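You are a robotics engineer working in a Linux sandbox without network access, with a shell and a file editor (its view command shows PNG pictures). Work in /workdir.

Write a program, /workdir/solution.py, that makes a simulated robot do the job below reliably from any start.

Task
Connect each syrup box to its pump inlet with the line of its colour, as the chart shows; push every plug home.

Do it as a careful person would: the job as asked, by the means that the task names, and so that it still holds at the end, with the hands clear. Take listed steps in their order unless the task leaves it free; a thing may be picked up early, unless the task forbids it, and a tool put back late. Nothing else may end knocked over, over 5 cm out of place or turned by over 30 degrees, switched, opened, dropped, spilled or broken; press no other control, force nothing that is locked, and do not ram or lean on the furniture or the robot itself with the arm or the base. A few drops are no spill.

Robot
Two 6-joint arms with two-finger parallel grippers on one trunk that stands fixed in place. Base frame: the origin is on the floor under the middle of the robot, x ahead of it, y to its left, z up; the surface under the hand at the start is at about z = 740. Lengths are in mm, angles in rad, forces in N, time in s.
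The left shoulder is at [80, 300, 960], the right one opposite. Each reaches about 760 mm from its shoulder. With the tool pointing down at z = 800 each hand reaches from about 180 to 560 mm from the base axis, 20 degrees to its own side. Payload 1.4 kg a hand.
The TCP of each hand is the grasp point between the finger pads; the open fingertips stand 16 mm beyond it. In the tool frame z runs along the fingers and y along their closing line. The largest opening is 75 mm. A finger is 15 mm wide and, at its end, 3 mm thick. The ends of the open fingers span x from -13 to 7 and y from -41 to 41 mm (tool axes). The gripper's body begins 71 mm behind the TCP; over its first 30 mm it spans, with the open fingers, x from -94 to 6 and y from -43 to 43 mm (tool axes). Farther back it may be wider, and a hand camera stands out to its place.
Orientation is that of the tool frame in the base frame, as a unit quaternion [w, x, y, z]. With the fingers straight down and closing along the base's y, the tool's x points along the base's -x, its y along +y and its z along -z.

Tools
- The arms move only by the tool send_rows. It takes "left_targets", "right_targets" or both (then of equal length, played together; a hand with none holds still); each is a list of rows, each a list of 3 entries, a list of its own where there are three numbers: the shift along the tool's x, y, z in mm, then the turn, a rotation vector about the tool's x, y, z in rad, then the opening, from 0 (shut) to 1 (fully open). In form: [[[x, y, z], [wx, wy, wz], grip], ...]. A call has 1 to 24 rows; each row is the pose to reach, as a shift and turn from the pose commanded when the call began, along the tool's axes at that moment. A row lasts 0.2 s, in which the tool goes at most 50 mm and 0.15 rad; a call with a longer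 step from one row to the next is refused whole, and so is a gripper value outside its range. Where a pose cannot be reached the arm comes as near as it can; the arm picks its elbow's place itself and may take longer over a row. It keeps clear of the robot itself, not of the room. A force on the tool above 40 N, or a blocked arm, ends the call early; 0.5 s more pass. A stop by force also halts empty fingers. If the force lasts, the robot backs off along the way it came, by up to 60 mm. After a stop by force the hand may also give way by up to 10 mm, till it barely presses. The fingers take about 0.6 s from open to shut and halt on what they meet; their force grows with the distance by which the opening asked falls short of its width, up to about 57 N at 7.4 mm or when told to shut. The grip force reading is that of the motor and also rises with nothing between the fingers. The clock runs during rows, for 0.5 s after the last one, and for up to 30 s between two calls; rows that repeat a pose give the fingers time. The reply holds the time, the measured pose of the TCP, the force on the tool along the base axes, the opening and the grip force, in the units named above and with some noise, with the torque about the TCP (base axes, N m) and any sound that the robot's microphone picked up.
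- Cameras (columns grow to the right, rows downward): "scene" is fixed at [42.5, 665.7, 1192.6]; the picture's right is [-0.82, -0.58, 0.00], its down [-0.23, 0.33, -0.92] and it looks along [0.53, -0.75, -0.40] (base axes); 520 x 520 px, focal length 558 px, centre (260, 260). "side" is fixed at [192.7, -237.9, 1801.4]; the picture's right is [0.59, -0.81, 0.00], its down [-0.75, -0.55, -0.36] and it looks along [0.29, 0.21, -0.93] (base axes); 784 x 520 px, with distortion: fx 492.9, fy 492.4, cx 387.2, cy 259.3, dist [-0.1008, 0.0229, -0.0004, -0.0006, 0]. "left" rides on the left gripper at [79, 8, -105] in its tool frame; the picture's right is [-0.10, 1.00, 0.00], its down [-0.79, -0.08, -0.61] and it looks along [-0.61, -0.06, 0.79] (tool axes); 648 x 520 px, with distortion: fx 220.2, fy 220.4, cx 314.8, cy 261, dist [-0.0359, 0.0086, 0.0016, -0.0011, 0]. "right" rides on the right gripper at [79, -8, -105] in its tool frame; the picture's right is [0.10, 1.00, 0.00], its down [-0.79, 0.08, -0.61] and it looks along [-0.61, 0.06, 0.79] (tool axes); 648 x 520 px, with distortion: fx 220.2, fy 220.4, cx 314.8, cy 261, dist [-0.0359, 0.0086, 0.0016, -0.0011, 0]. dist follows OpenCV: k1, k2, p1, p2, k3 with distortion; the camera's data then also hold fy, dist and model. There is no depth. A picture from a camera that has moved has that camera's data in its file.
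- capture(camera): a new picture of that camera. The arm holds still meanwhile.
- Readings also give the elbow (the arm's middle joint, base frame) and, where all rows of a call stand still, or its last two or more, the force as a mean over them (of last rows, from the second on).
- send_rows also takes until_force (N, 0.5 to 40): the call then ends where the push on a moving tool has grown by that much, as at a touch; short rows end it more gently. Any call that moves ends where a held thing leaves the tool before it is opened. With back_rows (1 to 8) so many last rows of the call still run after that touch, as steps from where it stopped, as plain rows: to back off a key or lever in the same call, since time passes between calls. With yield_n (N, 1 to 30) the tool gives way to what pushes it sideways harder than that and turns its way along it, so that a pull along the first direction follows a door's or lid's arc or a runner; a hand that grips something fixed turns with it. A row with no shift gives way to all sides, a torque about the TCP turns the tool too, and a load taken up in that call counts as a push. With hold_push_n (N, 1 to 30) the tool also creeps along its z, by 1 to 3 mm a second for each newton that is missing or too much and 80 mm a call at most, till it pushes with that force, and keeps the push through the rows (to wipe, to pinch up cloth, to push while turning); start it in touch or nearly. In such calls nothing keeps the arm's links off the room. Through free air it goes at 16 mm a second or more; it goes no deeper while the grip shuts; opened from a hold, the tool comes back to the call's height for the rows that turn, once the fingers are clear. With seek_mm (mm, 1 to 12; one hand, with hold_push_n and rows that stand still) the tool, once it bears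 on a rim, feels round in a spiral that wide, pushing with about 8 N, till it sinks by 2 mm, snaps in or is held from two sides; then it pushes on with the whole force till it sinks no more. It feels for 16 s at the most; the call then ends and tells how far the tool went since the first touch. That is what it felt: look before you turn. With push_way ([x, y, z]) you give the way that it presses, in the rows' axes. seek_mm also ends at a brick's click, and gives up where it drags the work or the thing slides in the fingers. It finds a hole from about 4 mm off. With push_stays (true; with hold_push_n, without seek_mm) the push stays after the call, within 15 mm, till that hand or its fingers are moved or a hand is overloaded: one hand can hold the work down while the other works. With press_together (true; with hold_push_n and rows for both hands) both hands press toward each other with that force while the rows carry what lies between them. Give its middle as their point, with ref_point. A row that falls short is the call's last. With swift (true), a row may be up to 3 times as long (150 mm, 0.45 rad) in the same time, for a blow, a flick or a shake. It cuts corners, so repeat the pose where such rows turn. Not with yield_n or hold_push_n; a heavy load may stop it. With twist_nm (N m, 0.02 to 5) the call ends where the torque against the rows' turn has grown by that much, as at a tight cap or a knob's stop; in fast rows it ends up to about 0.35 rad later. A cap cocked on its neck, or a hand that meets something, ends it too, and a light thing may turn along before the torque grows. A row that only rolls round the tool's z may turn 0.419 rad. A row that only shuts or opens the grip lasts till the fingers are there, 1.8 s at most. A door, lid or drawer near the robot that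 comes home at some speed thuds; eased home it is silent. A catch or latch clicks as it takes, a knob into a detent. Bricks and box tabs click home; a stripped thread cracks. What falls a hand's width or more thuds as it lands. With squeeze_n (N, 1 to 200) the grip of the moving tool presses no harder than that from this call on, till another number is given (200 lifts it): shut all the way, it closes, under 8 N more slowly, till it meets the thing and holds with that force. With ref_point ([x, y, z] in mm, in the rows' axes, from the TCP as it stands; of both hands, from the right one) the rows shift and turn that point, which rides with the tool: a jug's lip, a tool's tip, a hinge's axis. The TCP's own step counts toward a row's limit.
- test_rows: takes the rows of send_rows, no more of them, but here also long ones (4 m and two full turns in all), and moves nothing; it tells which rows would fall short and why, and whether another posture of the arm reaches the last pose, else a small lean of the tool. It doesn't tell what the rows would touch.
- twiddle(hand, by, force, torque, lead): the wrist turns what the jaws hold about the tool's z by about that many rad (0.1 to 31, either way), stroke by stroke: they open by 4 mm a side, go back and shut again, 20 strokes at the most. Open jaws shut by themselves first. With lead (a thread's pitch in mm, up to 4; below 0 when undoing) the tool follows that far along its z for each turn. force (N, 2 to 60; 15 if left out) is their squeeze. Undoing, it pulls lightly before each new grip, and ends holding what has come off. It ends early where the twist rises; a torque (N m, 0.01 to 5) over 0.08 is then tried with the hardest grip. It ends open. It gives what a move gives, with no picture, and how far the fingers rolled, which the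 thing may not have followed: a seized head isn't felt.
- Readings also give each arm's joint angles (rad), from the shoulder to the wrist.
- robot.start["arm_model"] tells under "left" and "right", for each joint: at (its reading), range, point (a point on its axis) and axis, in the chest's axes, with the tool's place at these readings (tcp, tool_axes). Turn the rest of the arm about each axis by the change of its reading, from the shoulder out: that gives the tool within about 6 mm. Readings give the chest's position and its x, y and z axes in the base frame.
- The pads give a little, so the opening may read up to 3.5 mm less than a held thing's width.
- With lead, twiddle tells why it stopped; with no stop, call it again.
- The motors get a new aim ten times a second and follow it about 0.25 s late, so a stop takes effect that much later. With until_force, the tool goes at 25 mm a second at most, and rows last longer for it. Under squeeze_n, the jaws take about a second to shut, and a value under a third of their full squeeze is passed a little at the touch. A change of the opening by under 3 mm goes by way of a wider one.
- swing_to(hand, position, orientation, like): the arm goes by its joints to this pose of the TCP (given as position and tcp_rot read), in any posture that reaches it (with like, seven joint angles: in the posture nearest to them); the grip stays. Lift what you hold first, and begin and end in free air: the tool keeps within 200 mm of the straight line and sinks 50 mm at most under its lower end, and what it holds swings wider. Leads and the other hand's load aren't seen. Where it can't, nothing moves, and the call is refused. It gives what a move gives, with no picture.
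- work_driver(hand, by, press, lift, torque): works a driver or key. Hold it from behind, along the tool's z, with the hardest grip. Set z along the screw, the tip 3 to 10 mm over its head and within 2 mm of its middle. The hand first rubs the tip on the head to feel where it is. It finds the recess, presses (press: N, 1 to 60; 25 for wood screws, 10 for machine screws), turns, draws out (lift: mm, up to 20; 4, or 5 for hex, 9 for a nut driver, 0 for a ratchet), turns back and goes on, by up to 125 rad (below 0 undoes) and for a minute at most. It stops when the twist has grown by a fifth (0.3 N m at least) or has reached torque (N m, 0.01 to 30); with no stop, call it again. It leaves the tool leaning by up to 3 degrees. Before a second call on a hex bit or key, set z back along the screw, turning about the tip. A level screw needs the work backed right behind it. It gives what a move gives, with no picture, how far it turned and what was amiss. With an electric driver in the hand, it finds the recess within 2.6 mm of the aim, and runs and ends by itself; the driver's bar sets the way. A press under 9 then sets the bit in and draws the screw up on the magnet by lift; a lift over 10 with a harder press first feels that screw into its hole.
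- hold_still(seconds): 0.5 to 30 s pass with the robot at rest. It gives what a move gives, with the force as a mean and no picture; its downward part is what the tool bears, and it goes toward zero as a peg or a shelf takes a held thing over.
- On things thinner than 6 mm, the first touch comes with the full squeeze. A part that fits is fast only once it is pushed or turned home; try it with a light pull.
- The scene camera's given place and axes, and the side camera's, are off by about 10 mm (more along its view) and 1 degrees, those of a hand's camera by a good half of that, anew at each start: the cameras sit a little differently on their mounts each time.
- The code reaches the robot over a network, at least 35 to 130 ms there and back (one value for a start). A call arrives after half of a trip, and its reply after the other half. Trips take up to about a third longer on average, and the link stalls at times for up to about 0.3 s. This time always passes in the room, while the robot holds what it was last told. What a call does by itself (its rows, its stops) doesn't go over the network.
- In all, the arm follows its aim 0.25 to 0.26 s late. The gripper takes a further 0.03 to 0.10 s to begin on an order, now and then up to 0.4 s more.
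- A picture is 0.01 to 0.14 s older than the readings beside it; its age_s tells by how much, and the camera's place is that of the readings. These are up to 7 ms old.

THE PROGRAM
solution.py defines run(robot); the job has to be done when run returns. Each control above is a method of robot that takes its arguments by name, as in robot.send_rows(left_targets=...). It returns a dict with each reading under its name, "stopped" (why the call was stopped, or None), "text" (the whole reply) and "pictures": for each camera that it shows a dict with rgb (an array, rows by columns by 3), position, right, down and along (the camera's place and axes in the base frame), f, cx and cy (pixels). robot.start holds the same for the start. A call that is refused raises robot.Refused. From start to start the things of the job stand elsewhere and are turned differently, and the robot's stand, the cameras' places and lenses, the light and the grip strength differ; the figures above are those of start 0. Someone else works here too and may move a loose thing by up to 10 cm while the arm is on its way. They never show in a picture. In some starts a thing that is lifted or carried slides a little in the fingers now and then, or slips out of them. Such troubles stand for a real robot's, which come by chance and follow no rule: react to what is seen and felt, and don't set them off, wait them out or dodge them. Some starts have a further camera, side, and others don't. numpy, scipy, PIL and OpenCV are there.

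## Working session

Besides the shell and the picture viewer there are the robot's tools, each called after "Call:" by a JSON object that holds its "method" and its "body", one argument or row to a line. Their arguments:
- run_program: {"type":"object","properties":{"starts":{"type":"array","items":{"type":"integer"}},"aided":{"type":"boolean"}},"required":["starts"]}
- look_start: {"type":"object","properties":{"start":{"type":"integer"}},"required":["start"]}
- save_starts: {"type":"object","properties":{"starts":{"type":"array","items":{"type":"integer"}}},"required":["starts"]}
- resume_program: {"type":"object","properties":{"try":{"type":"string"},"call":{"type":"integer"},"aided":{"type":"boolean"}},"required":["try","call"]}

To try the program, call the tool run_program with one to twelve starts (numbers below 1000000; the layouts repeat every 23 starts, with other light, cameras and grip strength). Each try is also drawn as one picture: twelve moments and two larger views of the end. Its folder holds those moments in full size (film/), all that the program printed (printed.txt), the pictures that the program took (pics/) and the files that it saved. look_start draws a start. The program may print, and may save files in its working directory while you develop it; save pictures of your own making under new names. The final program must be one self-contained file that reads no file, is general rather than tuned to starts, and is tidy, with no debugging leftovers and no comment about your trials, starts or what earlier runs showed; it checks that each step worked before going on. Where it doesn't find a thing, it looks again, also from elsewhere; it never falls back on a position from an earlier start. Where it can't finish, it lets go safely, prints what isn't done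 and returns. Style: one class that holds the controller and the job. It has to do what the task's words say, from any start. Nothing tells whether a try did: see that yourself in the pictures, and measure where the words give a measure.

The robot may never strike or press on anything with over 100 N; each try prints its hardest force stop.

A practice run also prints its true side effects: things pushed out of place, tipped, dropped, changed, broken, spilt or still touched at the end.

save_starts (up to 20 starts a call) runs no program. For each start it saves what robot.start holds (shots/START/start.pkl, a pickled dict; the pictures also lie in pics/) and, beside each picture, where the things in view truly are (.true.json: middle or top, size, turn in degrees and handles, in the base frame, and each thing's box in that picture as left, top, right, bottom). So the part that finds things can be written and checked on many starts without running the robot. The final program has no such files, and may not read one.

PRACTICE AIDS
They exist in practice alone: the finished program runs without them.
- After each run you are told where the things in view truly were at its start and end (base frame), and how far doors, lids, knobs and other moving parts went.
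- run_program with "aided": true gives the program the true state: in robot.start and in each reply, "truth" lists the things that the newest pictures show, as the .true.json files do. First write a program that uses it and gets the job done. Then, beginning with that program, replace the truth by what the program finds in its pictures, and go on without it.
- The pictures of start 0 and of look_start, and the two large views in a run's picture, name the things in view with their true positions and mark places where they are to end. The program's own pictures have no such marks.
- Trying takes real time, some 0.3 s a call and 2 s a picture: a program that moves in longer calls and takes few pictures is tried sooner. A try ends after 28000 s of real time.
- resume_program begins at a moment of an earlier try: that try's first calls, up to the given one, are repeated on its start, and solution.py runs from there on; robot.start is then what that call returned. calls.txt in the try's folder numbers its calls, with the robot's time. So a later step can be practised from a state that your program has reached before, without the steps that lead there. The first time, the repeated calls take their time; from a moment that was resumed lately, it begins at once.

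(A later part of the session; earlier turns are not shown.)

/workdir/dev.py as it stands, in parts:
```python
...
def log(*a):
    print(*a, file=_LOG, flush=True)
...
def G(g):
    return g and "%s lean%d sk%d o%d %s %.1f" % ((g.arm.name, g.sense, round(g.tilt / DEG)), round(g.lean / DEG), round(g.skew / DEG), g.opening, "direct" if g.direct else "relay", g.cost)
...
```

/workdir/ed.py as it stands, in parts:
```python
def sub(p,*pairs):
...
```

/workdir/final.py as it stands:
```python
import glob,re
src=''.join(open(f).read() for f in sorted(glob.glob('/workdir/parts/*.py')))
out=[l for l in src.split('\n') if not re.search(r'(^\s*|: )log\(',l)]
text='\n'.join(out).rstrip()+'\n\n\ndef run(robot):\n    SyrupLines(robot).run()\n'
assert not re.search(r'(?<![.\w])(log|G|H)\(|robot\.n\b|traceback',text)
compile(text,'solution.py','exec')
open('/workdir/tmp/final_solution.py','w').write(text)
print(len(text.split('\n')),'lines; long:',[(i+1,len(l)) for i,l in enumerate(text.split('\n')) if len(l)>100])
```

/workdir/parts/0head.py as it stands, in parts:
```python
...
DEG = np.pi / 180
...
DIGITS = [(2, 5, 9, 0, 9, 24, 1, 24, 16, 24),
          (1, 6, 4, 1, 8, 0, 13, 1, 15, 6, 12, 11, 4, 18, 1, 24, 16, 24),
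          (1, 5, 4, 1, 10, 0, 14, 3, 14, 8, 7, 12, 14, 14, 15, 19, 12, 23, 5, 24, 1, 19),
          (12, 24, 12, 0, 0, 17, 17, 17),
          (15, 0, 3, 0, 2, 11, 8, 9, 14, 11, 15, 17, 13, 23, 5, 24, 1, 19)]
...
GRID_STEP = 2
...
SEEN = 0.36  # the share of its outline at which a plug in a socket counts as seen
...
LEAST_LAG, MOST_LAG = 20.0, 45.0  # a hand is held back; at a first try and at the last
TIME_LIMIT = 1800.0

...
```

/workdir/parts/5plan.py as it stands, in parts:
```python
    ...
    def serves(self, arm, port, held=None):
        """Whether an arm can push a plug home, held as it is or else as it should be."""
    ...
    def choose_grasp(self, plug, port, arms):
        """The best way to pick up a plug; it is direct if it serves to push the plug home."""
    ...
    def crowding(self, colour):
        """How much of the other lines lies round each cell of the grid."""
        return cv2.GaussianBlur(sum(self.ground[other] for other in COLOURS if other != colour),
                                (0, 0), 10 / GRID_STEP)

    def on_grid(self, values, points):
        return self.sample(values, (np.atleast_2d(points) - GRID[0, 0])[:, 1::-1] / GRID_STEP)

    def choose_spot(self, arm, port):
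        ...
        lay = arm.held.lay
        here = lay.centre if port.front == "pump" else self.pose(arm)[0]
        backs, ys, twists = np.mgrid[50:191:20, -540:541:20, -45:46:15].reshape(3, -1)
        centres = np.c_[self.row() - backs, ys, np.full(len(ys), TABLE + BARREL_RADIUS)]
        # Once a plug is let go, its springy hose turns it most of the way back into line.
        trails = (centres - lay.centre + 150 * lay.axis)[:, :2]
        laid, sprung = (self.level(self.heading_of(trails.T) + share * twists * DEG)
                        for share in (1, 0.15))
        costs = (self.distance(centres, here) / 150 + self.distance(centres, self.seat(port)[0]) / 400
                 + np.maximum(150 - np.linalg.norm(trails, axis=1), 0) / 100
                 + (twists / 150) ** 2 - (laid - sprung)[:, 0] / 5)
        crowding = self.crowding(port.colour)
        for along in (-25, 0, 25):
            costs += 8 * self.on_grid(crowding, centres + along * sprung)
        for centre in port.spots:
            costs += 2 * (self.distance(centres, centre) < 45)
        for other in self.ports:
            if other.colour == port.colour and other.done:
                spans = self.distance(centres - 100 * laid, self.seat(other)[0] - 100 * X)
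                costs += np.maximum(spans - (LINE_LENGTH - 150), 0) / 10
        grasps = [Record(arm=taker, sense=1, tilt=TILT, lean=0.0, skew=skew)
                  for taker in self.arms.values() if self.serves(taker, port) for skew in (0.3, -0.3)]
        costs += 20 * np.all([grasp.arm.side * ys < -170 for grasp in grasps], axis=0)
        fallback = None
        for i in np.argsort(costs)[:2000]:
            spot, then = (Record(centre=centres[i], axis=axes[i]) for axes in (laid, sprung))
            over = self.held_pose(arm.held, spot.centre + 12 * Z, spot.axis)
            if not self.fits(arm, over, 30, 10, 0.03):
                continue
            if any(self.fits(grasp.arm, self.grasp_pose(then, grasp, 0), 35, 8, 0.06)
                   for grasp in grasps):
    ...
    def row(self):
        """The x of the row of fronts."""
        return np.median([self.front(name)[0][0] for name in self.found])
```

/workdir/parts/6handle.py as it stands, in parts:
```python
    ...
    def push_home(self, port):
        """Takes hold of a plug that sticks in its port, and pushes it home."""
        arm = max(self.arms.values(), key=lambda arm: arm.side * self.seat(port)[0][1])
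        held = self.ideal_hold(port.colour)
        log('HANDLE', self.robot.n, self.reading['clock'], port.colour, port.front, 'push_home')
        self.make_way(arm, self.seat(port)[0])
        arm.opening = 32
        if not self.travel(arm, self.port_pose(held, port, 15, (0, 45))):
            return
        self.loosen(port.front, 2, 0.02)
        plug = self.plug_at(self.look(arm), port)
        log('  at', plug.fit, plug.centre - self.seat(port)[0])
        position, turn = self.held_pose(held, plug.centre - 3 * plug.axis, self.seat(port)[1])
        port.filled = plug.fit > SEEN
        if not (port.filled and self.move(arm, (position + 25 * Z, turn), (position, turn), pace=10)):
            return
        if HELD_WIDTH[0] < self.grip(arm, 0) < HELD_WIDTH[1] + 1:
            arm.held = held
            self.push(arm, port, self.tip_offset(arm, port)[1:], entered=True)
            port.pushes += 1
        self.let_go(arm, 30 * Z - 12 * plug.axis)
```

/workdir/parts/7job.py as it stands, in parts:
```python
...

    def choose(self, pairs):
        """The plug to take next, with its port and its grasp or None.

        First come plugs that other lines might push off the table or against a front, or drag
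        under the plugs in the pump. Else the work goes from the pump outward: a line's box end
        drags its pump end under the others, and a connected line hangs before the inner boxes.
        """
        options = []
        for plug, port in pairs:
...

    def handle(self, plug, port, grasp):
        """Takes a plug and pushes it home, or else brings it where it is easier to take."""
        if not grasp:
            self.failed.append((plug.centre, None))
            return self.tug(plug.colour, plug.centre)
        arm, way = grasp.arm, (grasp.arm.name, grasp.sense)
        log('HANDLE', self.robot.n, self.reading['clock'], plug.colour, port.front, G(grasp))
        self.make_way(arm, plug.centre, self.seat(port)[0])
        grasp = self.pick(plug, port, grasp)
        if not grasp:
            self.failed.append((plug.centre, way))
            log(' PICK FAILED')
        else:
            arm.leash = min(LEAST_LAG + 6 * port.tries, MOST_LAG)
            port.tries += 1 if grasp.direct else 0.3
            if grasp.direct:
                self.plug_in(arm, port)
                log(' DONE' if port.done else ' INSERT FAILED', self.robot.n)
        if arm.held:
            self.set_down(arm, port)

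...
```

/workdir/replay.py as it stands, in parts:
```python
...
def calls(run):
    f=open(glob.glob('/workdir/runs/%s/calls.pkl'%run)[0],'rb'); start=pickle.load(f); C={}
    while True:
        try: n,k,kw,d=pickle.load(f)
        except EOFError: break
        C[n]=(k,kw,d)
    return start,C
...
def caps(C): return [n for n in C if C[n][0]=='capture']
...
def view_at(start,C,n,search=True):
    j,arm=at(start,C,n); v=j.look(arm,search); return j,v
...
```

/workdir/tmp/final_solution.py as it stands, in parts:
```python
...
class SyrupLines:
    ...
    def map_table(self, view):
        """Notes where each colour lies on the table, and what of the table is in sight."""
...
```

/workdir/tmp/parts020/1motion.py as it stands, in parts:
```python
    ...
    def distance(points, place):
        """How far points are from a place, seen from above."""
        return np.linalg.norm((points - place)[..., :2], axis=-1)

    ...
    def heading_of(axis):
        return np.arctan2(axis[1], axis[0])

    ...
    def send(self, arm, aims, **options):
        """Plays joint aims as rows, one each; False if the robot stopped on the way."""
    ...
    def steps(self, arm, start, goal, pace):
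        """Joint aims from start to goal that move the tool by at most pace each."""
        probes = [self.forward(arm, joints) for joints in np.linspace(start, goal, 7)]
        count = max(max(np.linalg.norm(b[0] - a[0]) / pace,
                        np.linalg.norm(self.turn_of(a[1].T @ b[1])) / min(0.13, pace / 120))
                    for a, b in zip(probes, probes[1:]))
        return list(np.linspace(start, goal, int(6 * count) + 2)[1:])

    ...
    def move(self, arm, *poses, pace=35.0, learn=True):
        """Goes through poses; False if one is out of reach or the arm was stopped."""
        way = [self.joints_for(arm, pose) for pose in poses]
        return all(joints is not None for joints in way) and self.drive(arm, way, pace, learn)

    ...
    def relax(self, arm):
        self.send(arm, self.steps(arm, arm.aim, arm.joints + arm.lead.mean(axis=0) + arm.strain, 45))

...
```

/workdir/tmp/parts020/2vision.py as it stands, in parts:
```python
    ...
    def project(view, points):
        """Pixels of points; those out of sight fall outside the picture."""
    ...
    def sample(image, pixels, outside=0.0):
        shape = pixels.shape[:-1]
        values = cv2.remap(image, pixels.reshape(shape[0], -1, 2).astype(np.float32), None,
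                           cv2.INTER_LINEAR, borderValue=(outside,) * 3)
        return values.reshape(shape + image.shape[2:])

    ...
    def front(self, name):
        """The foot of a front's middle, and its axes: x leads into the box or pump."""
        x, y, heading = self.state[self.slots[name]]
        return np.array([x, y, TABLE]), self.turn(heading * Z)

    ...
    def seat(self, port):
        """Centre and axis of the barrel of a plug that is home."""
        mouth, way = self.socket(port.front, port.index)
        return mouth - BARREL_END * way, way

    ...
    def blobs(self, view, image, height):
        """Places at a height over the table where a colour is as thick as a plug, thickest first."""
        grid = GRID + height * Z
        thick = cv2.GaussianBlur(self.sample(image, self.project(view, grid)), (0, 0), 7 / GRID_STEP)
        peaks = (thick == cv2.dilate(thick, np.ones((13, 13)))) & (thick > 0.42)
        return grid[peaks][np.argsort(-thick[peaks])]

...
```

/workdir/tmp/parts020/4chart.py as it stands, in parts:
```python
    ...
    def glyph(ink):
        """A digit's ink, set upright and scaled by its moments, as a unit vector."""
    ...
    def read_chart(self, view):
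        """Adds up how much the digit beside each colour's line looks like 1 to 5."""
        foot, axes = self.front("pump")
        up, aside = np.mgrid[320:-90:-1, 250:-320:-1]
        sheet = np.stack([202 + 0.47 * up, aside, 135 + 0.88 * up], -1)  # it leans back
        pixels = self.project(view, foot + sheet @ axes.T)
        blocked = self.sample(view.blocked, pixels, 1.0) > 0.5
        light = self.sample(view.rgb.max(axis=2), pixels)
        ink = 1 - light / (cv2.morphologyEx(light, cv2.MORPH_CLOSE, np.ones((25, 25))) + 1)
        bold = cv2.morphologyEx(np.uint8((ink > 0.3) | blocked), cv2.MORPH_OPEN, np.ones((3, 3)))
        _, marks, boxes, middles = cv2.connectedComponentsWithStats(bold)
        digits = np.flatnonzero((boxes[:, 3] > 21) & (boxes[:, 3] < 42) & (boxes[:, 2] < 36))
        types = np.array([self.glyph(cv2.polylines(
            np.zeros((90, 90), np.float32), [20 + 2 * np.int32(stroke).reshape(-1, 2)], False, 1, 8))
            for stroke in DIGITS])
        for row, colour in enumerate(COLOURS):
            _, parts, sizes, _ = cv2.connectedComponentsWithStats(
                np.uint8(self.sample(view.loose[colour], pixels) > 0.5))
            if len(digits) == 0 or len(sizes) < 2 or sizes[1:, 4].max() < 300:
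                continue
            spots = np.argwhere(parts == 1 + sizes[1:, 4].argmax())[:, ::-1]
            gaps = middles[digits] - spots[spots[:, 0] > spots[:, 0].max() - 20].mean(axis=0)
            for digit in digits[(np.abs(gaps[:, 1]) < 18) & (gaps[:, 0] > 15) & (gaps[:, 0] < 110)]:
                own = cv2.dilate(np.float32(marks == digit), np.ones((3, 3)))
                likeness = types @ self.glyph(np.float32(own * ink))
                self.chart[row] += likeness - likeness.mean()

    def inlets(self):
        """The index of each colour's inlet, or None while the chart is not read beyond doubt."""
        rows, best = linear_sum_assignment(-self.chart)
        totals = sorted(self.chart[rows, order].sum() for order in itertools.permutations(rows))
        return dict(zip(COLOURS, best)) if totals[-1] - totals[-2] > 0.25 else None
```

```bash
cd /workdir && python3 t_near.py 019_start64 231 304 > /tmp/before.txt; cat > /tmp/p.py <<'EOF'
from ed import sub
sub('1motion.py',"        self.send(arm, self.steps(arm, arm.aim, arm.joints + arm.lead.mean(axis=0) + arm.strain, 45))",
'''        """Takes a push off."""
        aim = arm.joints + arm.lead.mean(axis=0) + arm.strain
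        self.send(arm, self.steps(arm, arm.aim, aim, 45))''')
sub('2vision.py','"""Places at a height over the table where a colour is as thick as a plug, thickest first."""',
 '"""Places at a height where a colour is as thick as a plug, thickest first."""',
"        thick = cv2.GaussianBlur(self.sample(image, self.project(view, grid)), (0, 0), 7 / GRID_STEP)",
"""        shares = self.sample(image, self.project(view, grid))
        thick = cv2.GaussianBlur(shares, (0, 0), 7 / GRID_STEP)""")
sub('4chart.py',("        types = np.array([self.glyph(","        for row, colour"),
"""        types = np.array([
            self.glyph(cv2.polylines(np.zeros((90, 90), np.float32),
                                     [20 + 2 * np.int32(stroke).reshape(-1, 2)], False, 1, 8))
            for stroke in DIGITS])
""")
sub('5plan.py',"        costs = (self.distance(centres, here) / 150 + self.distance(centres, self.seat(port)[0]) / 400",
"""        costs = (self.distance(centres, here) / 150
                 + self.distance(centres, self.seat(port)[0]) / 400""",
"                  for taker in self.arms.values() if self.serves(taker, port) for skew in (0.3, -0.3)]",
"""                  for taker in self.arms.values() if self.serves(taker, port)
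                  for skew in (0.3, -0.3)]""")
sub('6handle.py',"""        port.filled = plug.fit > SEEN
        if not (port.filled and self.move(arm, (position + 25 * Z, turn), (position, turn), pace=10)):""",
"""        port.filled, over = plug.fit > SEEN, (position + 25 * Z, turn)
        if not (port.filled and self.move(arm, over, (position, turn), pace=10)):""")
sub('7job.py',("    def choose(self, pairs):","    def handle("),
'''    def rank(self, plug, port, grasp, others):
        """How late a plug should be taken.

        First come plugs that other lines might push off the table or against a front, or drag
        under the plugs in the pump. Else the work goes from the pump outward: a line's box end
        drags its pump end under the others, and a connected line hangs before the inner boxes.
        """
        out = self.row() - plug.centre[0]
        at_edge = np.clip((out - 160) / 50, 0, 1)
        cost = (5 * self.on_grid(self.crowding(plug.colour), plug.centre - 8 * plug.axis)[0]
                + 6 * max(1.2 - plug.quality, 0) - 1.5 * (out < 80))
        if grasp and grasp.direct:
            cost += 4 * sum(np.all(np.abs(other.centre - self.seat(port)[0] + 30 * X)[:2] < 65)
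                            for other, _ in others)
        if port.front == "pump":
            return cost + (min(grasp.cost, 1.0) if grasp else 3.0) - 5 * at_edge
        ys = {name: self.front(name)[0][1] for name in self.found}
        low, high = sorted((ys[port.front], ys["pump"]))
        cost += 2 + (grasp.cost if grasp else 4.5) - 1.5 * at_edge - 4 * (out > 235)
        cost += 2.5 * any(low < ys[its.front] < high for _, its in others)
        if any(other.colour == plug.colour for other, _ in others):
            return cost + 8
        return cost - bool(grasp) * np.clip((235 - abs(plug.centre[1] - ys["pump"])) / 15, 0, 6)

    def choose(self, pairs):
        """The plug to take next, with its port and its grasp; with none, its line is tugged."""
        options = []
        for plug, port in pairs:
            setbacks = self.setbacks(plug)
            if setbacks > 6:
                continue
            grasp = self.choose_grasp(plug, port, [] if setbacks in (3, 5) else self.arms.values())
            others = [(other, its) for other, its in pairs if other is not plug]
            cost = self.rank(plug, port, grasp, others) + 1.5 * port.tries + 2 * setbacks
            log('   ?', plug.colour, port.front, plug.centre.round(), round(self.heading_of(plug.axis) / DEG), round(plug.quality, 2), G(grasp), round(cost, 1))
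            options.append((cost, plug, port, grasp))
        return min(options, key=lambda option: option[0])[1:] if options else None

''')
sub('0head.py',"TIME_LIMIT = 1800.0","TIME_LIMIT = 2400.0")
EOF
python3 /tmp/p.py; python3 t_near.py 019_start64 231 304 | diff - /tmp/before.txt; python3 t_mock.py 2>&1 | tail -3 | cut -c1-100; python3 final.py; python3 - <<'EOF'
from replay import *
st,C=calls('020_start60')
for k in caps(C)[:9]:
    j,v=view_at(st,C,k); j.map_table(v); j.chart[:]=0
    if 'pump' in j.found: j.read_chart(v); print(k,j.inlets())
EOF
./mk.sh e9.py; rm -rf tmp/parts023; cp -r parts tmp/parts023
```

```text
HANDLE 70 162.79999999999976 yellow yellow push_home
  at 0.0 [-2.    0.02  0.  ]
[np.True_, np.True_][np.True_, np.True_][np.True_, np.True_][np.True_, np.True_][np.True_, np.True_]
1659 lines; long: []
8 None
10 None
12 None
14 None
16 {'red': np.int64(2), 'yellow': np.int64(3), 'blue': np.int64(0), 'orange': np.int64(1), 'green': np.int64(4)}
19 None
21 None
```

Call:
{"method": "run_program", "body": {
  "starts": [47,48,52,53,54,55,79,61,62,65,66,67]
}}

```text
start 47: the program ran to its end; ended at 766 s after 544 calls; force stops 0; side effects: none; picture: runs/023_start47/film.png
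truly, at the start (base frame, mm): red line middle [416.0, 26.0, 744.0]; red plug middle [420.0, 324.0, 749.0], turned 165.0 degrees; red plug middle [383.0, -270.0, 749.0], turned -17.0 degrees; yellow line middle [496.0, 115.0, 744.0]; yellow plug middle [492.0, 418.0, 749.0], turned 1.0 degrees; yellow plug middle [498.0, -187.0, 749.0], turned 180.0 degrees; blue line middle [331.0, 138.0, 744.0]; blue plug middle [324.0, 440.0, 749.0], turned 9.0 degrees; blue plug middle [338.0, -164.0, 749.0], turned 4.0 degrees; orange line middle [433.0, 233.0, 744.0]; orange plug middle [418.0, 535.0, 749.0], turned 3.0 degrees; orange plug middle [446.0, -69.0, 749.0], turned -178.0 degrees; green line middle [421.0, 134.0, 747.0]; green plug middle [398.0, 429.0, 749.0], turned 170.0 degrees; green plug middle [528.0, -145.0, 749.0], turned 18.0 degrees; syrup pump unit middle [620.0, 162.0, 800.0], turned -90.0 degrees
truly, at the end (base frame, mm): red line middle [394.0, 314.0, 760.0]; red plug middle [533.0, 485.0, 785.0], turned -90.0 degrees; red plug middle [528.0, 154.0, 785.0], turned -89.0 degrees; yellow line middle [401.0, 188.0, 759.0]; yellow plug middle [533.0, 360.0, 785.0], turned 90.0 degrees; yellow plug middle [530.0, 108.0, 785.0], turned 96.0 degrees; blue line middle [436.0, 26.0, 762.0]; blue plug middle [523.0, 246.0, 785.0], turned -36.0 degrees; blue plug middle [526.0, -55.0, 785.0], turned 102.0 degrees; orange line middle [397.0, 22.0, 762.0]; orange plug middle [526.0, 200.0, 785.0], turned -87.0 degrees; orange plug middle [532.0, -163.0, 785.0], turned -88.0 degrees; green line middle [408.0, -85.0, 763.0]; green plug middle [532.0, 62.0, 785.0], turned -88.0 degrees; green plug middle [531.0, -293.0, 785.0], turned -90.0 degrees; lemon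 syrup box middle [621.0, 360.0, 807.0], turned -90.0 degrees
Every plug snapped home.

start 48: the program ran to its end; ended at 1045 s after 661 calls; force stops 2, the hardest at 40 N; side effects: none; picture: runs/023_start48/film.png
truly, at the start (base frame, mm): red line middle [415.0, -122.0, 746.0]; red plug middle [417.0, 175.0, 749.0], turned -163.0 degrees; red plug middle [395.0, -420.0, 749.0], turned -1.0 degrees; yellow line middle [503.0, -36.0, 744.0]; yellow plug middle [497.0, 266.0, 749.0], turned 1.0 degrees; yellow plug middle [508.0, -338.0, 749.0], turned -180.0 degrees; blue line middle [335.0, -65.0, 744.0]; blue plug middle [336.0, 237.0, 749.0], turned 7.0 degrees; blue plug middle [335.0, -367.0, 749.0], turned 2.0 degrees; orange line middle [443.0, 65.0, 744.0]; orange plug middle [447.0, 368.0, 749.0], turned -1.0 degrees; orange plug middle [435.0, -236.0, 749.0], turned 171.0 degrees; green line middle [408.0, -94.0, 744.0]; green plug middle [372.0, 204.0, 749.0], turned 1.0 degrees; green plug middle [441.0, -391.0, 749.0], turned 7.0 degrees; tonic syrup box middle [620.0, -185.0, 807.0], turned -90.0 degrees
truly, at the end (base frame, mm): red line middle [428.0, 150.0, 776.0]; red plug middle [532.0, 356.0, 785.0], turned -90.0 degrees; red plug middle [487.0, 64.0, 785.0], turned 56.0 degrees; yellow line middle [439.0, 155.0, 773.0]; yellow plug middle [527.0, 247.0, 785.0], turned 82.0 degrees; yellow plug middle [454.0, 33.0, 784.0], turned 58.0 degrees; blue line middle [406.0, -16.0, 759.0]; blue plug middle [543.0, 136.0, 785.0], turned -125.0 degrees; blue plug middle [533.0, -185.0, 785.0], turned -91.0 degrees; orange line middle [429.0, -71.0, 759.0]; orange plug middle [515.0, 99.0, 785.0], turned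 16.0 degrees; orange plug middle [532.0, -310.0, 785.0], turned -92.0 degrees; green line middle [395.0, -196.0, 757.0]; green plug middle [430.0, -8.0, 785.0], turned -128.0 degrees; green plug middle [525.0, -435.0, 785.0], turned -99.0 degrees; mango syrup box middle [621.0, -310.0, 807.0], turned -90.0 degrees
Every plug snapped home.

start 52: the program ran to its end; ended at 547 s after 376 calls; force stops 0; side effects: none; picture: runs/023_start52/film.png
truly, at the start (base frame, mm): red line middle [368.0, -71.0, 744.0]; red plug middle [368.0, 231.0, 749.0], turned 180.0 degrees; red plug middle [369.0, -373.0, 749.0], turned 1.0 degrees; yellow line middle [453.0, 20.0, 744.0]; yellow plug middle [459.0, 322.0, 749.0], turned -1.0 degrees; yellow plug middle [444.0, -282.0, 749.0], turned 178.0 degrees; blue line middle [282.0, -110.0, 744.0]; blue plug middle [292.0, 192.0, 749.0], turned 6.0 degrees; blue plug middle [273.0, -412.0, 749.0], turned 1.0 degrees; orange line middle [397.0, 20.0, 744.0]; orange plug middle [398.0, 322.0, 749.0], turned 0.0 degrees; orange plug middle [394.0, -282.0, 749.0], turned 179.0 degrees; green line middle [316.0, 31.0, 744.0]; green plug middle [318.0, 333.0, 749.0], turned 179.0 degrees; green plug middle [316.0, -271.0, 749.0], turned 0.0 degrees; lemon syrup box middle [570.0, 260.0, 807.0], turned -90.0 degrees
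truly, at the end (base frame, mm): red line middle [382.0, 160.0, 768.0]; red plug middle [483.0, 385.0, 785.0], turned -90.0 degrees; red plug middle [483.0, 62.0, 785.0], turned 91.0 degrees; yellow line middle [363.0, 100.0, 758.0]; yellow plug middle [483.0, 260.0, 785.0], turned -86.0 degrees; yellow plug middle [482.0, 16.0, 785.0], turned 96.0 degrees; blue line middle [339.0, 3.0, 759.0]; blue plug middle [483.0, 154.0, 785.0], turned -87.0 degrees; blue plug middle [483.0, -135.0, 785.0], turned -90.0 degrees; orange line middle [371.0, -40.0, 762.0]; orange plug middle [483.0, 108.0, 785.0], turned -90.0 degrees; orange plug middle [483.0, -260.0, 785.0], turned -90.0 degrees; green line middle [371.0, -168.0, 766.0]; green plug middle [483.0, -30.0, 785.0], turned 88.0 degrees; green plug middle [483.0, -385.0, 785.0], turned 90.0 degrees; mango syrup box middle [571.0, -260.0, 807.0], turned -90.0 degrees
Every plug snapped home.

start 53: the program ran to its end; ended at 599 s after 400 calls; force stops 0; side effects: none; picture: runs/023_start53/film.png
truly, at the start (base frame, mm): red line middle [367.0, 85.0, 744.0]; red plug middle [368.0, 387.0, 749.0], turned 179.0 degrees; red plug middle [368.0, -217.0, 749.0], turned 1.0 degrees; yellow line middle [450.0, 209.0, 744.0]; yellow plug middle [465.0, 511.0, 749.0], turned -2.0 degrees; yellow plug middle [434.0, -92.0, 749.0], turned 177.0 degrees; blue line middle [293.0, 26.0, 744.0]; blue plug middle [274.0, 328.0, 749.0], turned 9.0 degrees; blue plug middle [313.0, -275.0, 749.0], turned 5.0 degrees; orange line middle [407.0, 110.0, 744.0]; orange plug middle [403.0, 412.0, 749.0], turned 1.0 degrees; orange plug middle [407.0, -192.0, 749.0], turned 180.0 degrees; green line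 middle [304.0, 147.0, 744.0]; green plug middle [288.0, 449.0, 749.0], turned -177.0 degrees; green plug middle [321.0, -155.0, 749.0], turned 4.0 degrees; ginger syrup box middle [561.0, -299.0, 807.0], turned -100.0 degrees
truly, at the end (base frame, mm): red line middle [376.0, 271.0, 762.0]; red plug middle [483.0, 485.0, 785.0], turned 91.0 degrees; red plug middle [483.0, 162.0, 785.0], turned 93.0 degrees; yellow line middle [383.0, 188.0, 769.0]; yellow plug middle [483.0, 360.0, 785.0], turned -91.0 degrees; yellow plug middle [483.0, 116.0, 785.0], turned -89.0 degrees; blue line middle [341.0, 91.0, 758.0]; blue plug middle [483.0, 254.0, 785.0], turned -88.0 degrees; blue plug middle [483.0, -35.0, 785.0], turned -90.0 degrees; orange line middle [369.0, 39.0, 759.0]; orange plug middle [483.0, 208.0, 785.0], turned 89.0 degrees; orange plug middle [483.0, -160.0, 785.0], turned -90.0 degrees; green line middle [379.0, -52.0, 760.0]; green plug middle [483.0, 71.0, 785.0], turned 89.0 degrees; green plug middle [476.0, -285.0, 785.0], turned -105.0 degrees; ginger syrup box middle [563.0, -300.0, 807.0], turned -99.0 degrees
Every plug snapped home.

start 54: the program ran to its end; ended at 674 s after 460 calls; force stops 0; side effects: none; picture: runs/023_start54/film.png
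truly, at the start (base frame, mm): red line middle [367.0, -115.0, 744.0]; red plug middle [368.0, 187.0, 749.0], turned 179.0 degrees; red plug middle [368.0, -417.0, 749.0], turned 1.0 degrees; yellow line middle [442.0, -127.0, 744.0]; yellow plug middle [440.0, 175.0, 749.0], turned 1.0 degrees; yellow plug middle [443.0, -429.0, 749.0], turned 180.0 degrees; blue line middle [276.0, -128.0, 744.0]; blue plug middle [282.0, 174.0, 749.0], turned 6.0 degrees; blue plug middle [270.0, -430.0, 749.0], turned 1.0 degrees; orange line middle [420.0, 16.0, 744.0]; orange plug middle [423.0, 318.0, 749.0], turned 0.0 degrees; orange plug middle [414.0, -286.0, 749.0], turned 179.0 degrees; green line middle [318.0, -103.0, 744.0]; green plug middle [320.0, 199.0, 749.0], turned 179.0 degrees; green plug middle [317.0, -405.0, 749.0], turned 0.0 degrees; cola syrup box middle [570.0, 285.0, 807.0], turned -90.0 degrees
truly, at the end (base frame, mm): red line middle [378.0, 65.0, 764.0]; red plug middle [483.0, 285.0, 785.0], turned -90.0 degrees; red plug middle [483.0, -38.0, 785.0], turned 90.0 degrees; yellow line middle [357.0, -12.0, 762.0]; yellow plug middle [483.0, 160.0, 785.0], turned -89.0 degrees; yellow plug middle [483.0, -84.0, 785.0], turned 95.0 degrees; blue line middle [339.0, -96.0, 758.0]; blue plug middle [483.0, 54.0, 785.0], turned -74.0 degrees; blue plug middle [483.0, -235.0, 785.0], turned -90.0 degrees; orange line middle [371.0, -142.0, 759.0]; orange plug middle [483.0, 8.0, 785.0], turned 89.0 degrees; orange plug middle [483.0, -360.0, 785.0], turned -89.0 degrees; green line middle [375.0, -254.0, 769.0]; green plug middle [483.0, -129.0, 785.0], turned 87.0 degrees; green plug middle [481.0, -479.0, 785.0], turned 85.0 degrees; cola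 syrup box middle [571.0, 285.0, 807.0], turned -90.0 degrees
Every plug snapped home.

start 55: the program ran to its end; ended at 581 s after 394 calls; force stops 0; side effects: none; picture: runs/023_start55/film.png
truly, at the start (base frame, mm): red line middle [455.0, -146.0, 744.0]; red plug middle [410.0, 152.0, 749.0], turned -173.0 degrees; red plug middle [498.0, -444.0, 749.0], turned 5.0 degrees; yellow line middle [479.0, -93.0, 747.0]; yellow plug middle [521.0, 207.0, 749.0], turned -12.0 degrees; yellow plug middle [453.0, -393.0, 749.0], turned 171.0 degrees; blue line middle [334.0, -20.0, 744.0]; blue plug middle [345.0, 281.0, 749.0], turned 5.0 degrees; blue plug middle [323.0, -322.0, 749.0], turned 0.0 degrees; orange line middle [490.0, 37.0, 744.0]; orange plug middle [460.0, 338.0, 749.0], turned 5.0 degrees; orange plug middle [517.0, -263.0, 749.0], turned -175.0 degrees; green line middle [366.0, -118.0, 744.0]; green plug middle [367.0, 185.0, 749.0], turned 179.0 degrees; green plug middle [367.0, -419.0, 749.0], turned 1.0 degrees; tonic syrup box middle [620.0, -185.0, 807.0], turned -90.0 degrees
truly, at the end (base frame, mm): red line middle [454.0, 97.0, 769.0]; red plug middle [525.0, 336.0, 785.0], turned 105.0 degrees; red plug middle [533.0, 12.0, 785.0], turned 90.0 degrees; yellow line middle [445.0, 21.0, 766.0]; yellow plug middle [533.0, 209.0, 785.0], turned 95.0 degrees; yellow plug middle [533.0, -34.0, 785.0], turned -89.0 degrees; blue line middle [389.0, -41.0, 758.0]; blue plug middle [533.0, 104.0, 785.0], turned -86.0 degrees; blue plug middle [533.0, -185.0, 785.0], turned -90.0 degrees; orange line middle [448.0, -76.0, 765.0]; orange plug middle [533.0, 58.0, 785.0], turned 90.0 degrees; orange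 plug middle [533.0, -310.0, 785.0], turned -91.0 degrees; green line middle [414.0, -229.0, 760.0]; green plug middle [533.0, -80.0, 785.0], turned 88.0 degrees; green plug middle [533.0, -435.0, 785.0], turned 90.0 degrees; cola syrup box middle [610.0, 358.0, 807.0], turned -76.0 degrees
Every plug snapped home.

start 79: the program ran to its end; ended at 770 s after 514 calls; force stops 0; side effects: none; picture: runs/023_start79/film.png
truly, at the start (base frame, mm): red line middle [366.0, -116.0, 746.0]; red plug middle [368.0, 186.0, 749.0], turned 179.0 degrees; red plug middle [368.0, -417.0, 749.0], turned 1.0 degrees; yellow line middle [454.0, -116.0, 744.0]; yellow plug middle [452.0, 186.0, 749.0], turned 1.0 degrees; yellow plug middle [453.0, -418.0, 749.0], turned 180.0 degrees; blue line middle [282.0, -171.0, 744.0]; blue plug middle [289.0, 131.0, 749.0], turned 6.0 degrees; blue plug middle [274.0, -473.0, 749.0], turned 1.0 degrees; orange line middle [412.0, -64.0, 744.0]; orange plug middle [413.0, 238.0, 749.0], turned 0.0 degrees; orange plug middle [409.0, -366.0, 749.0], turned 179.0 degrees; green line middle [381.0, -211.0, 744.0]; green plug middle [333.0, 86.0, 749.0], turned -172.0 degrees; green plug middle [417.0, -509.0, 749.0], turned 9.0 degrees; tonic syrup box middle [570.0, -235.0, 807.0], turned -90.0 degrees
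truly, at the end (base frame, mm): red line middle [377.0, 70.0, 765.0]; red plug middle [483.0, 288.0, 785.0], turned -89.0 degrees; red plug middle [483.0, -38.0, 785.0], turned 91.0 degrees; yellow line middle [358.0, -6.0, 763.0]; yellow plug middle [483.0, 160.0, 785.0], turned -93.0 degrees; yellow plug middle [483.0, -84.0, 785.0], turned 104.0 degrees; blue line middle [340.0, -103.0, 758.0]; blue plug middle [483.0, 54.0, 785.0], turned -86.0 degrees; blue plug middle [483.0, -235.0, 785.0], turned -91.0 degrees; orange line middle [367.0, -147.0, 757.0]; orange plug middle [483.0, 8.0, 785.0], turned -89.0 degrees; orange plug middle [483.0, -360.0, 784.0], turned -110.0 degrees; green line middle [351.0, -303.0, 760.0]; green plug middle [483.0, -130.0, 785.0], turned 90.0 degrees; green plug middle [483.0, -485.0, 785.0], turned 109.0 degrees; mango syrup box middle [571.0, -360.0, 807.0], turned -90.0 degrees
Every plug snapped home.

start 61: the program ran to its end; ended at 1312 s after 812 calls; force stops 0; side effects: none; picture: runs/023_start61/film.png
truly, at the start (base frame, mm): red line middle [312.0, 140.0, 745.0]; red plug middle [303.0, 440.0, 749.0], turned 176.0 degrees; red plug middle [364.0, -156.0, 749.0], turned 7.0 degrees; yellow line middle [472.0, -41.0, 745.0]; yellow plug middle [468.0, 260.0, 749.0], turned 0.0 degrees; yellow plug middle [449.0, -340.0, 749.0], turned 171.0 degrees; blue line middle [354.0, 143.0, 744.0]; blue plug middle [395.0, 441.0, 749.0], turned -10.0 degrees; blue plug middle [294.0, -151.0, 749.0], turned 174.0 degrees; orange line middle [456.0, 95.0, 744.0]; orange plug middle [453.0, 397.0, 749.0], turned 180.0 degrees; orange plug middle [484.0, -205.0, 749.0], turned 4.0 degrees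; green line middle [298.0, 45.0, 745.0]; green plug middle [278.0, 346.0, 749.0], turned 6.0 degrees; green plug middle [327.0, -255.0, 749.0], turned -178.0 degrees; syrup pump unit middle [570.0, 112.0, 800.0], turned -90.0 degrees
truly, at the end (base frame, mm): red line middle [361.0, 229.0, 771.0]; red plug middle [483.0, 435.0, 785.0], turned 90.0 degrees; red plug middle [483.0, 112.0, 785.0], turned 90.0 degrees; yellow line middle [344.0, 161.0, 759.0]; yellow plug middle [483.0, 310.0, 785.0], turned 90.0 degrees; yellow plug middle [483.0, 66.0, 785.0], turned 92.0 degrees; blue line middle [356.0, 107.0, 768.0]; blue plug middle [483.0, 205.0, 785.0], turned -89.0 degrees; blue plug middle [483.0, -85.0, 785.0], turned -91.0 degrees; orange line middle [353.0, -16.0, 760.0]; orange plug middle [483.0, 158.0, 785.0], turned 90.0 degrees; orange plug middle [483.0, -210.0, 785.0], turned 91.0 degrees; green line middle [314.0, 67.0, 758.0]; green plug middle [483.0, 21.0, 785.0], turned -71.0 degrees; green plug middle [213.0, 118.0, 622.0], turned -54.0 degrees; ginger syrup box middle [555.0, -341.0, 807.0], turned -90.0 degrees
Not done: green line not home in the green socket

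start 62: the program ran to its end; ended at 620 s after 416 calls; force stops 0; side effects: none; picture: runs/023_start62/film.png
truly, at the start (base frame, mm): red line middle [419.0, 33.0, 745.0]; red plug middle [482.0, 325.0, 749.0], turned 160.0 degrees; red plug middle [418.0, -267.0, 749.0], turned 1.0 degrees; yellow line middle [495.0, 92.0, 744.0]; yellow plug middle [498.0, 394.0, 749.0], turned 3.0 degrees; yellow plug middle [490.0, -210.0, 749.0], turned 179.0 degrees; blue line middle [345.0, 66.0, 744.0]; blue plug middle [345.0, 368.0, 749.0], turned 8.0 degrees; blue plug middle [346.0, -236.0, 749.0], turned 3.0 degrees; orange line middle [438.0, 161.0, 744.0]; orange plug middle [405.0, 461.0, 749.0], turned 4.0 degrees; orange plug middle [443.0, -139.0, 749.0], turned 170.0 degrees; green line middle [382.0, 65.0, 744.0]; green plug middle [382.0, 367.0, 749.0], turned 179.0 degrees; green plug middle [382.0, -237.0, 749.0], turned 1.0 degrees; syrup pump unit middle [620.0, 112.0, 800.0], turned -90.0 degrees
truly, at the end (base frame, mm): red line middle [446.0, 208.0, 762.0]; red plug middle [531.0, 437.0, 785.0], turned -88.0 degrees; red plug middle [533.0, 112.0, 785.0], turned 43.0 degrees; yellow line middle [408.0, 129.0, 760.0]; yellow plug middle [533.0, 310.0, 785.0], turned 87.0 degrees; yellow plug middle [533.0, 66.0, 785.0], turned 93.0 degrees; blue line middle [389.0, 55.0, 758.0]; blue plug middle [533.0, 204.0, 785.0], turned -86.0 degrees; blue plug middle [533.0, -85.0, 785.0], turned -91.0 degrees; orange line middle [426.0, 14.0, 763.0]; orange plug middle [533.0, 159.0, 785.0], turned -90.0 degrees; orange plug middle [533.0, -210.0, 785.0], turned 87.0 degrees; green line middle [417.0, -128.0, 762.0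]; green plug middle [533.0, 21.0, 785.0], turned 87.0 degrees; green plug middle [533.0, -340.0, 785.0], turned -93.0 degrees; lemon syrup box middle [621.0, 310.0, 807.0], turned -90.0 degrees
Every plug snapped home.

start 65: the program ran to its end; ended at 675 s after 455 calls; force stops 0; side effects: none; picture: runs/023_start65/film.png
truly, at the start (base frame, mm): red line middle [465.0, -194.0, 744.0]; red plug middle [420.0, 105.0, 749.0], turned -172.0 degrees; red plug middle [512.0, -492.0, 749.0], turned 9.0 degrees; yellow line middle [479.0, -64.0, 745.0]; yellow plug middle [486.0, 237.0, 749.0], turned -10.0 degrees; yellow plug middle [518.0, -363.0, 749.0], turned -166.0 degrees; blue line middle [345.0, -65.0, 744.0]; blue plug middle [345.0, 237.0, 749.0], turned 6.0 degrees; blue plug middle [345.0, -367.0, 749.0], turned 2.0 degrees; orange line middle [491.0, 10.0, 744.0]; orange plug middle [471.0, 310.0, 749.0], turned -5.0 degrees; orange plug middle [517.0, -290.0, 749.0], turned -177.0 degrees; green line middle [399.0, -48.0, 744.0]; green plug middle [408.0, 254.0, 749.0], turned 178.0 degrees; green plug middle [391.0, -350.0, 749.0], turned -1.0 degrees; syrup pump unit middle [620.0, 12.0, 800.0], turned -90.0 degrees
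truly, at the end (base frame, mm): red line middle [421.0, 124.0, 767.0]; red plug middle [529.0, 343.0, 785.0], turned -84.0 degrees; red plug middle [533.0, 12.0, 785.0], turned 91.0 degrees; yellow line middle [463.0, 20.0, 760.0]; yellow plug middle [533.0, 212.0, 785.0], turned 90.0 degrees; yellow plug middle [533.0, -34.0, 785.0], turned 91.0 degrees; blue line middle [392.0, -56.0, 755.0]; blue plug middle [533.0, 104.0, 785.0], turned -84.0 degrees; blue plug middle [533.0, -185.0, 785.0], turned 93.0 degrees; orange line middle [469.0, -77.0, 763.0]; orange plug middle [533.0, 58.0, 785.0], turned 101.0 degrees; orange plug middle [533.0, -310.0, 785.0], turned -91.0 degrees; green line middle [437.0, -202.0, 767.0]; green plug middle [533.0, -79.0, 785.0], turned 89.0 degrees; green plug middle [533.0, -435.0, 785.0], turned -91.0 degrees; mango syrup box middle [621.0, -310.0, 807.0], turned -90.0 degrees
Every plug snapped home.

start 66: the program ran to its end; ended at 651 s after 411 calls; force stops 0; side effects: none; picture: runs/023_start66/film.png
truly, at the start (base frame, mm): red line middle [417.0, 35.0, 744.0]; red plug middle [419.0, 337.0, 749.0], turned 179.0 degrees; red plug middle [418.0, -267.0, 749.0], turned 1.0 degrees; yellow line middle [488.0, 34.0, 744.0]; yellow plug middle [488.0, 337.0, 749.0], turned 1.0 degrees; yellow plug middle [488.0, -267.0, 749.0], turned 179.0 degrees; blue line middle [345.0, 35.0, 744.0]; blue plug middle [345.0, 337.0, 749.0], turned 6.0 degrees; blue plug middle [345.0, -267.0, 749.0], turned 2.0 degrees; orange line middle [454.0, 136.0, 744.0]; orange plug middle [431.0, 437.0, 749.0], turned 1.0 degrees; orange plug middle [436.0, -161.0, 749.0], turned 163.0 degrees; green line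 middle [382.0, 65.0, 744.0]; green plug middle [383.0, 367.0, 749.0], turned 179.0 degrees; green plug middle [382.0, -237.0, 749.0], turned 1.0 degrees; cola syrup box middle [593.0, 452.0, 807.0], turned -80.0 degrees
truly, at the end (base frame, mm): red line middle [444.0, 204.0, 764.0]; red plug middle [526.0, 440.0, 785.0], turned -79.0 degrees; red plug middle [533.0, 112.0, 785.0], turned -88.0 degrees; yellow line middle [404.0, 137.0, 760.0]; yellow plug middle [533.0, 310.0, 785.0], turned 73.0 degrees; yellow plug middle [533.0, 66.0, 785.0], turned 95.0 degrees; blue line middle [388.0, 61.0, 758.0]; blue plug middle [533.0, 204.0, 785.0], turned -86.0 degrees; blue plug middle [533.0, -85.0, 785.0], turned -90.0 degrees; orange line middle [443.0, 22.0, 764.0]; orange plug middle [533.0, 158.0, 785.0], turned -91.0 degrees; orange plug middle [533.0, -210.0, 785.0], turned -90.0 degrees; green line middle [413.0, -131.0, 760.0]; green plug middle [533.0, 20.0, 785.0], turned 89.0 degrees; green plug middle [530.0, -339.0, 785.0], turned 94.0 degrees; ginger syrup box middle [618.0, -340.0, 807.0], turned -91.0 degrees
Every plug snapped home.

start 67: the program ran to its end; ended at 621 s after 420 calls; force stops 0; side effects: none; picture: runs/023_start67/film.png
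truly, at the start (base frame, mm): red line middle [367.0, -15.0, 744.0]; red plug middle [368.0, 287.0, 749.0], turned 179.0 degrees; red plug middle [368.0, -317.0, 749.0], turned 1.0 degrees; yellow line middle [468.0, 13.0, 744.0]; yellow plug middle [469.0, 316.0, 749.0], turned 0.0 degrees; yellow plug middle [465.0, -289.0, 749.0], turned 179.0 degrees; blue line middle [294.0, -1.0, 744.0]; blue plug middle [297.0, 301.0, 749.0], turned 7.0 degrees; blue plug middle [291.0, -303.0, 749.0], turned 2.0 degrees; orange line middle [423.0, 15.0, 744.0]; orange plug middle [428.0, 317.0, 749.0], turned -1.0 degrees; orange plug middle [415.0, -287.0, 749.0], turned 178.0 degrees; green line middle [336.0, 81.0, 744.0]; green plug middle [358.0, 382.0, 749.0], turned 175.0 degrees; green plug middle [314.0, -220.0, 749.0], turned -4.0 degrees; lemon syrup box middle [570.0, 260.0, 807.0], turned -90.0 degrees
truly, at the end (base frame, mm): red line middle [390.0, 157.0, 766.0]; red plug middle [483.0, 385.0, 785.0], turned 91.0 degrees; red plug middle [483.0, 62.0, 785.0], turned 90.0 degrees; yellow line middle [365.0, 113.0, 758.0]; yellow plug middle [483.0, 260.0, 785.0], turned 90.0 degrees; yellow plug middle [483.0, 16.0, 785.0], turned 92.0 degrees; blue line middle [339.0, 6.0, 758.0]; blue plug middle [483.0, 154.0, 785.0], turned -89.0 degrees; blue plug middle [483.0, -135.0, 785.0], turned -90.0 degrees; orange line middle [386.0, -33.0, 760.0]; orange plug middle [483.0, 109.0, 785.0], turned 88.0 degrees; orange plug middle [483.0, -260.0, 785.0], turned -90.0 degrees; green line middle [365.0, -175.0, 761.0]; green plug middle [483.0, -29.0, 785.0], turned 89.0 degrees; green plug middle [479.0, -390.0, 785.0], turned 89.0 degrees; lemon syrup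 box middle [571.0, 260.0, 807.0], turned -90.0 degrees
Every plug snapped home.
```

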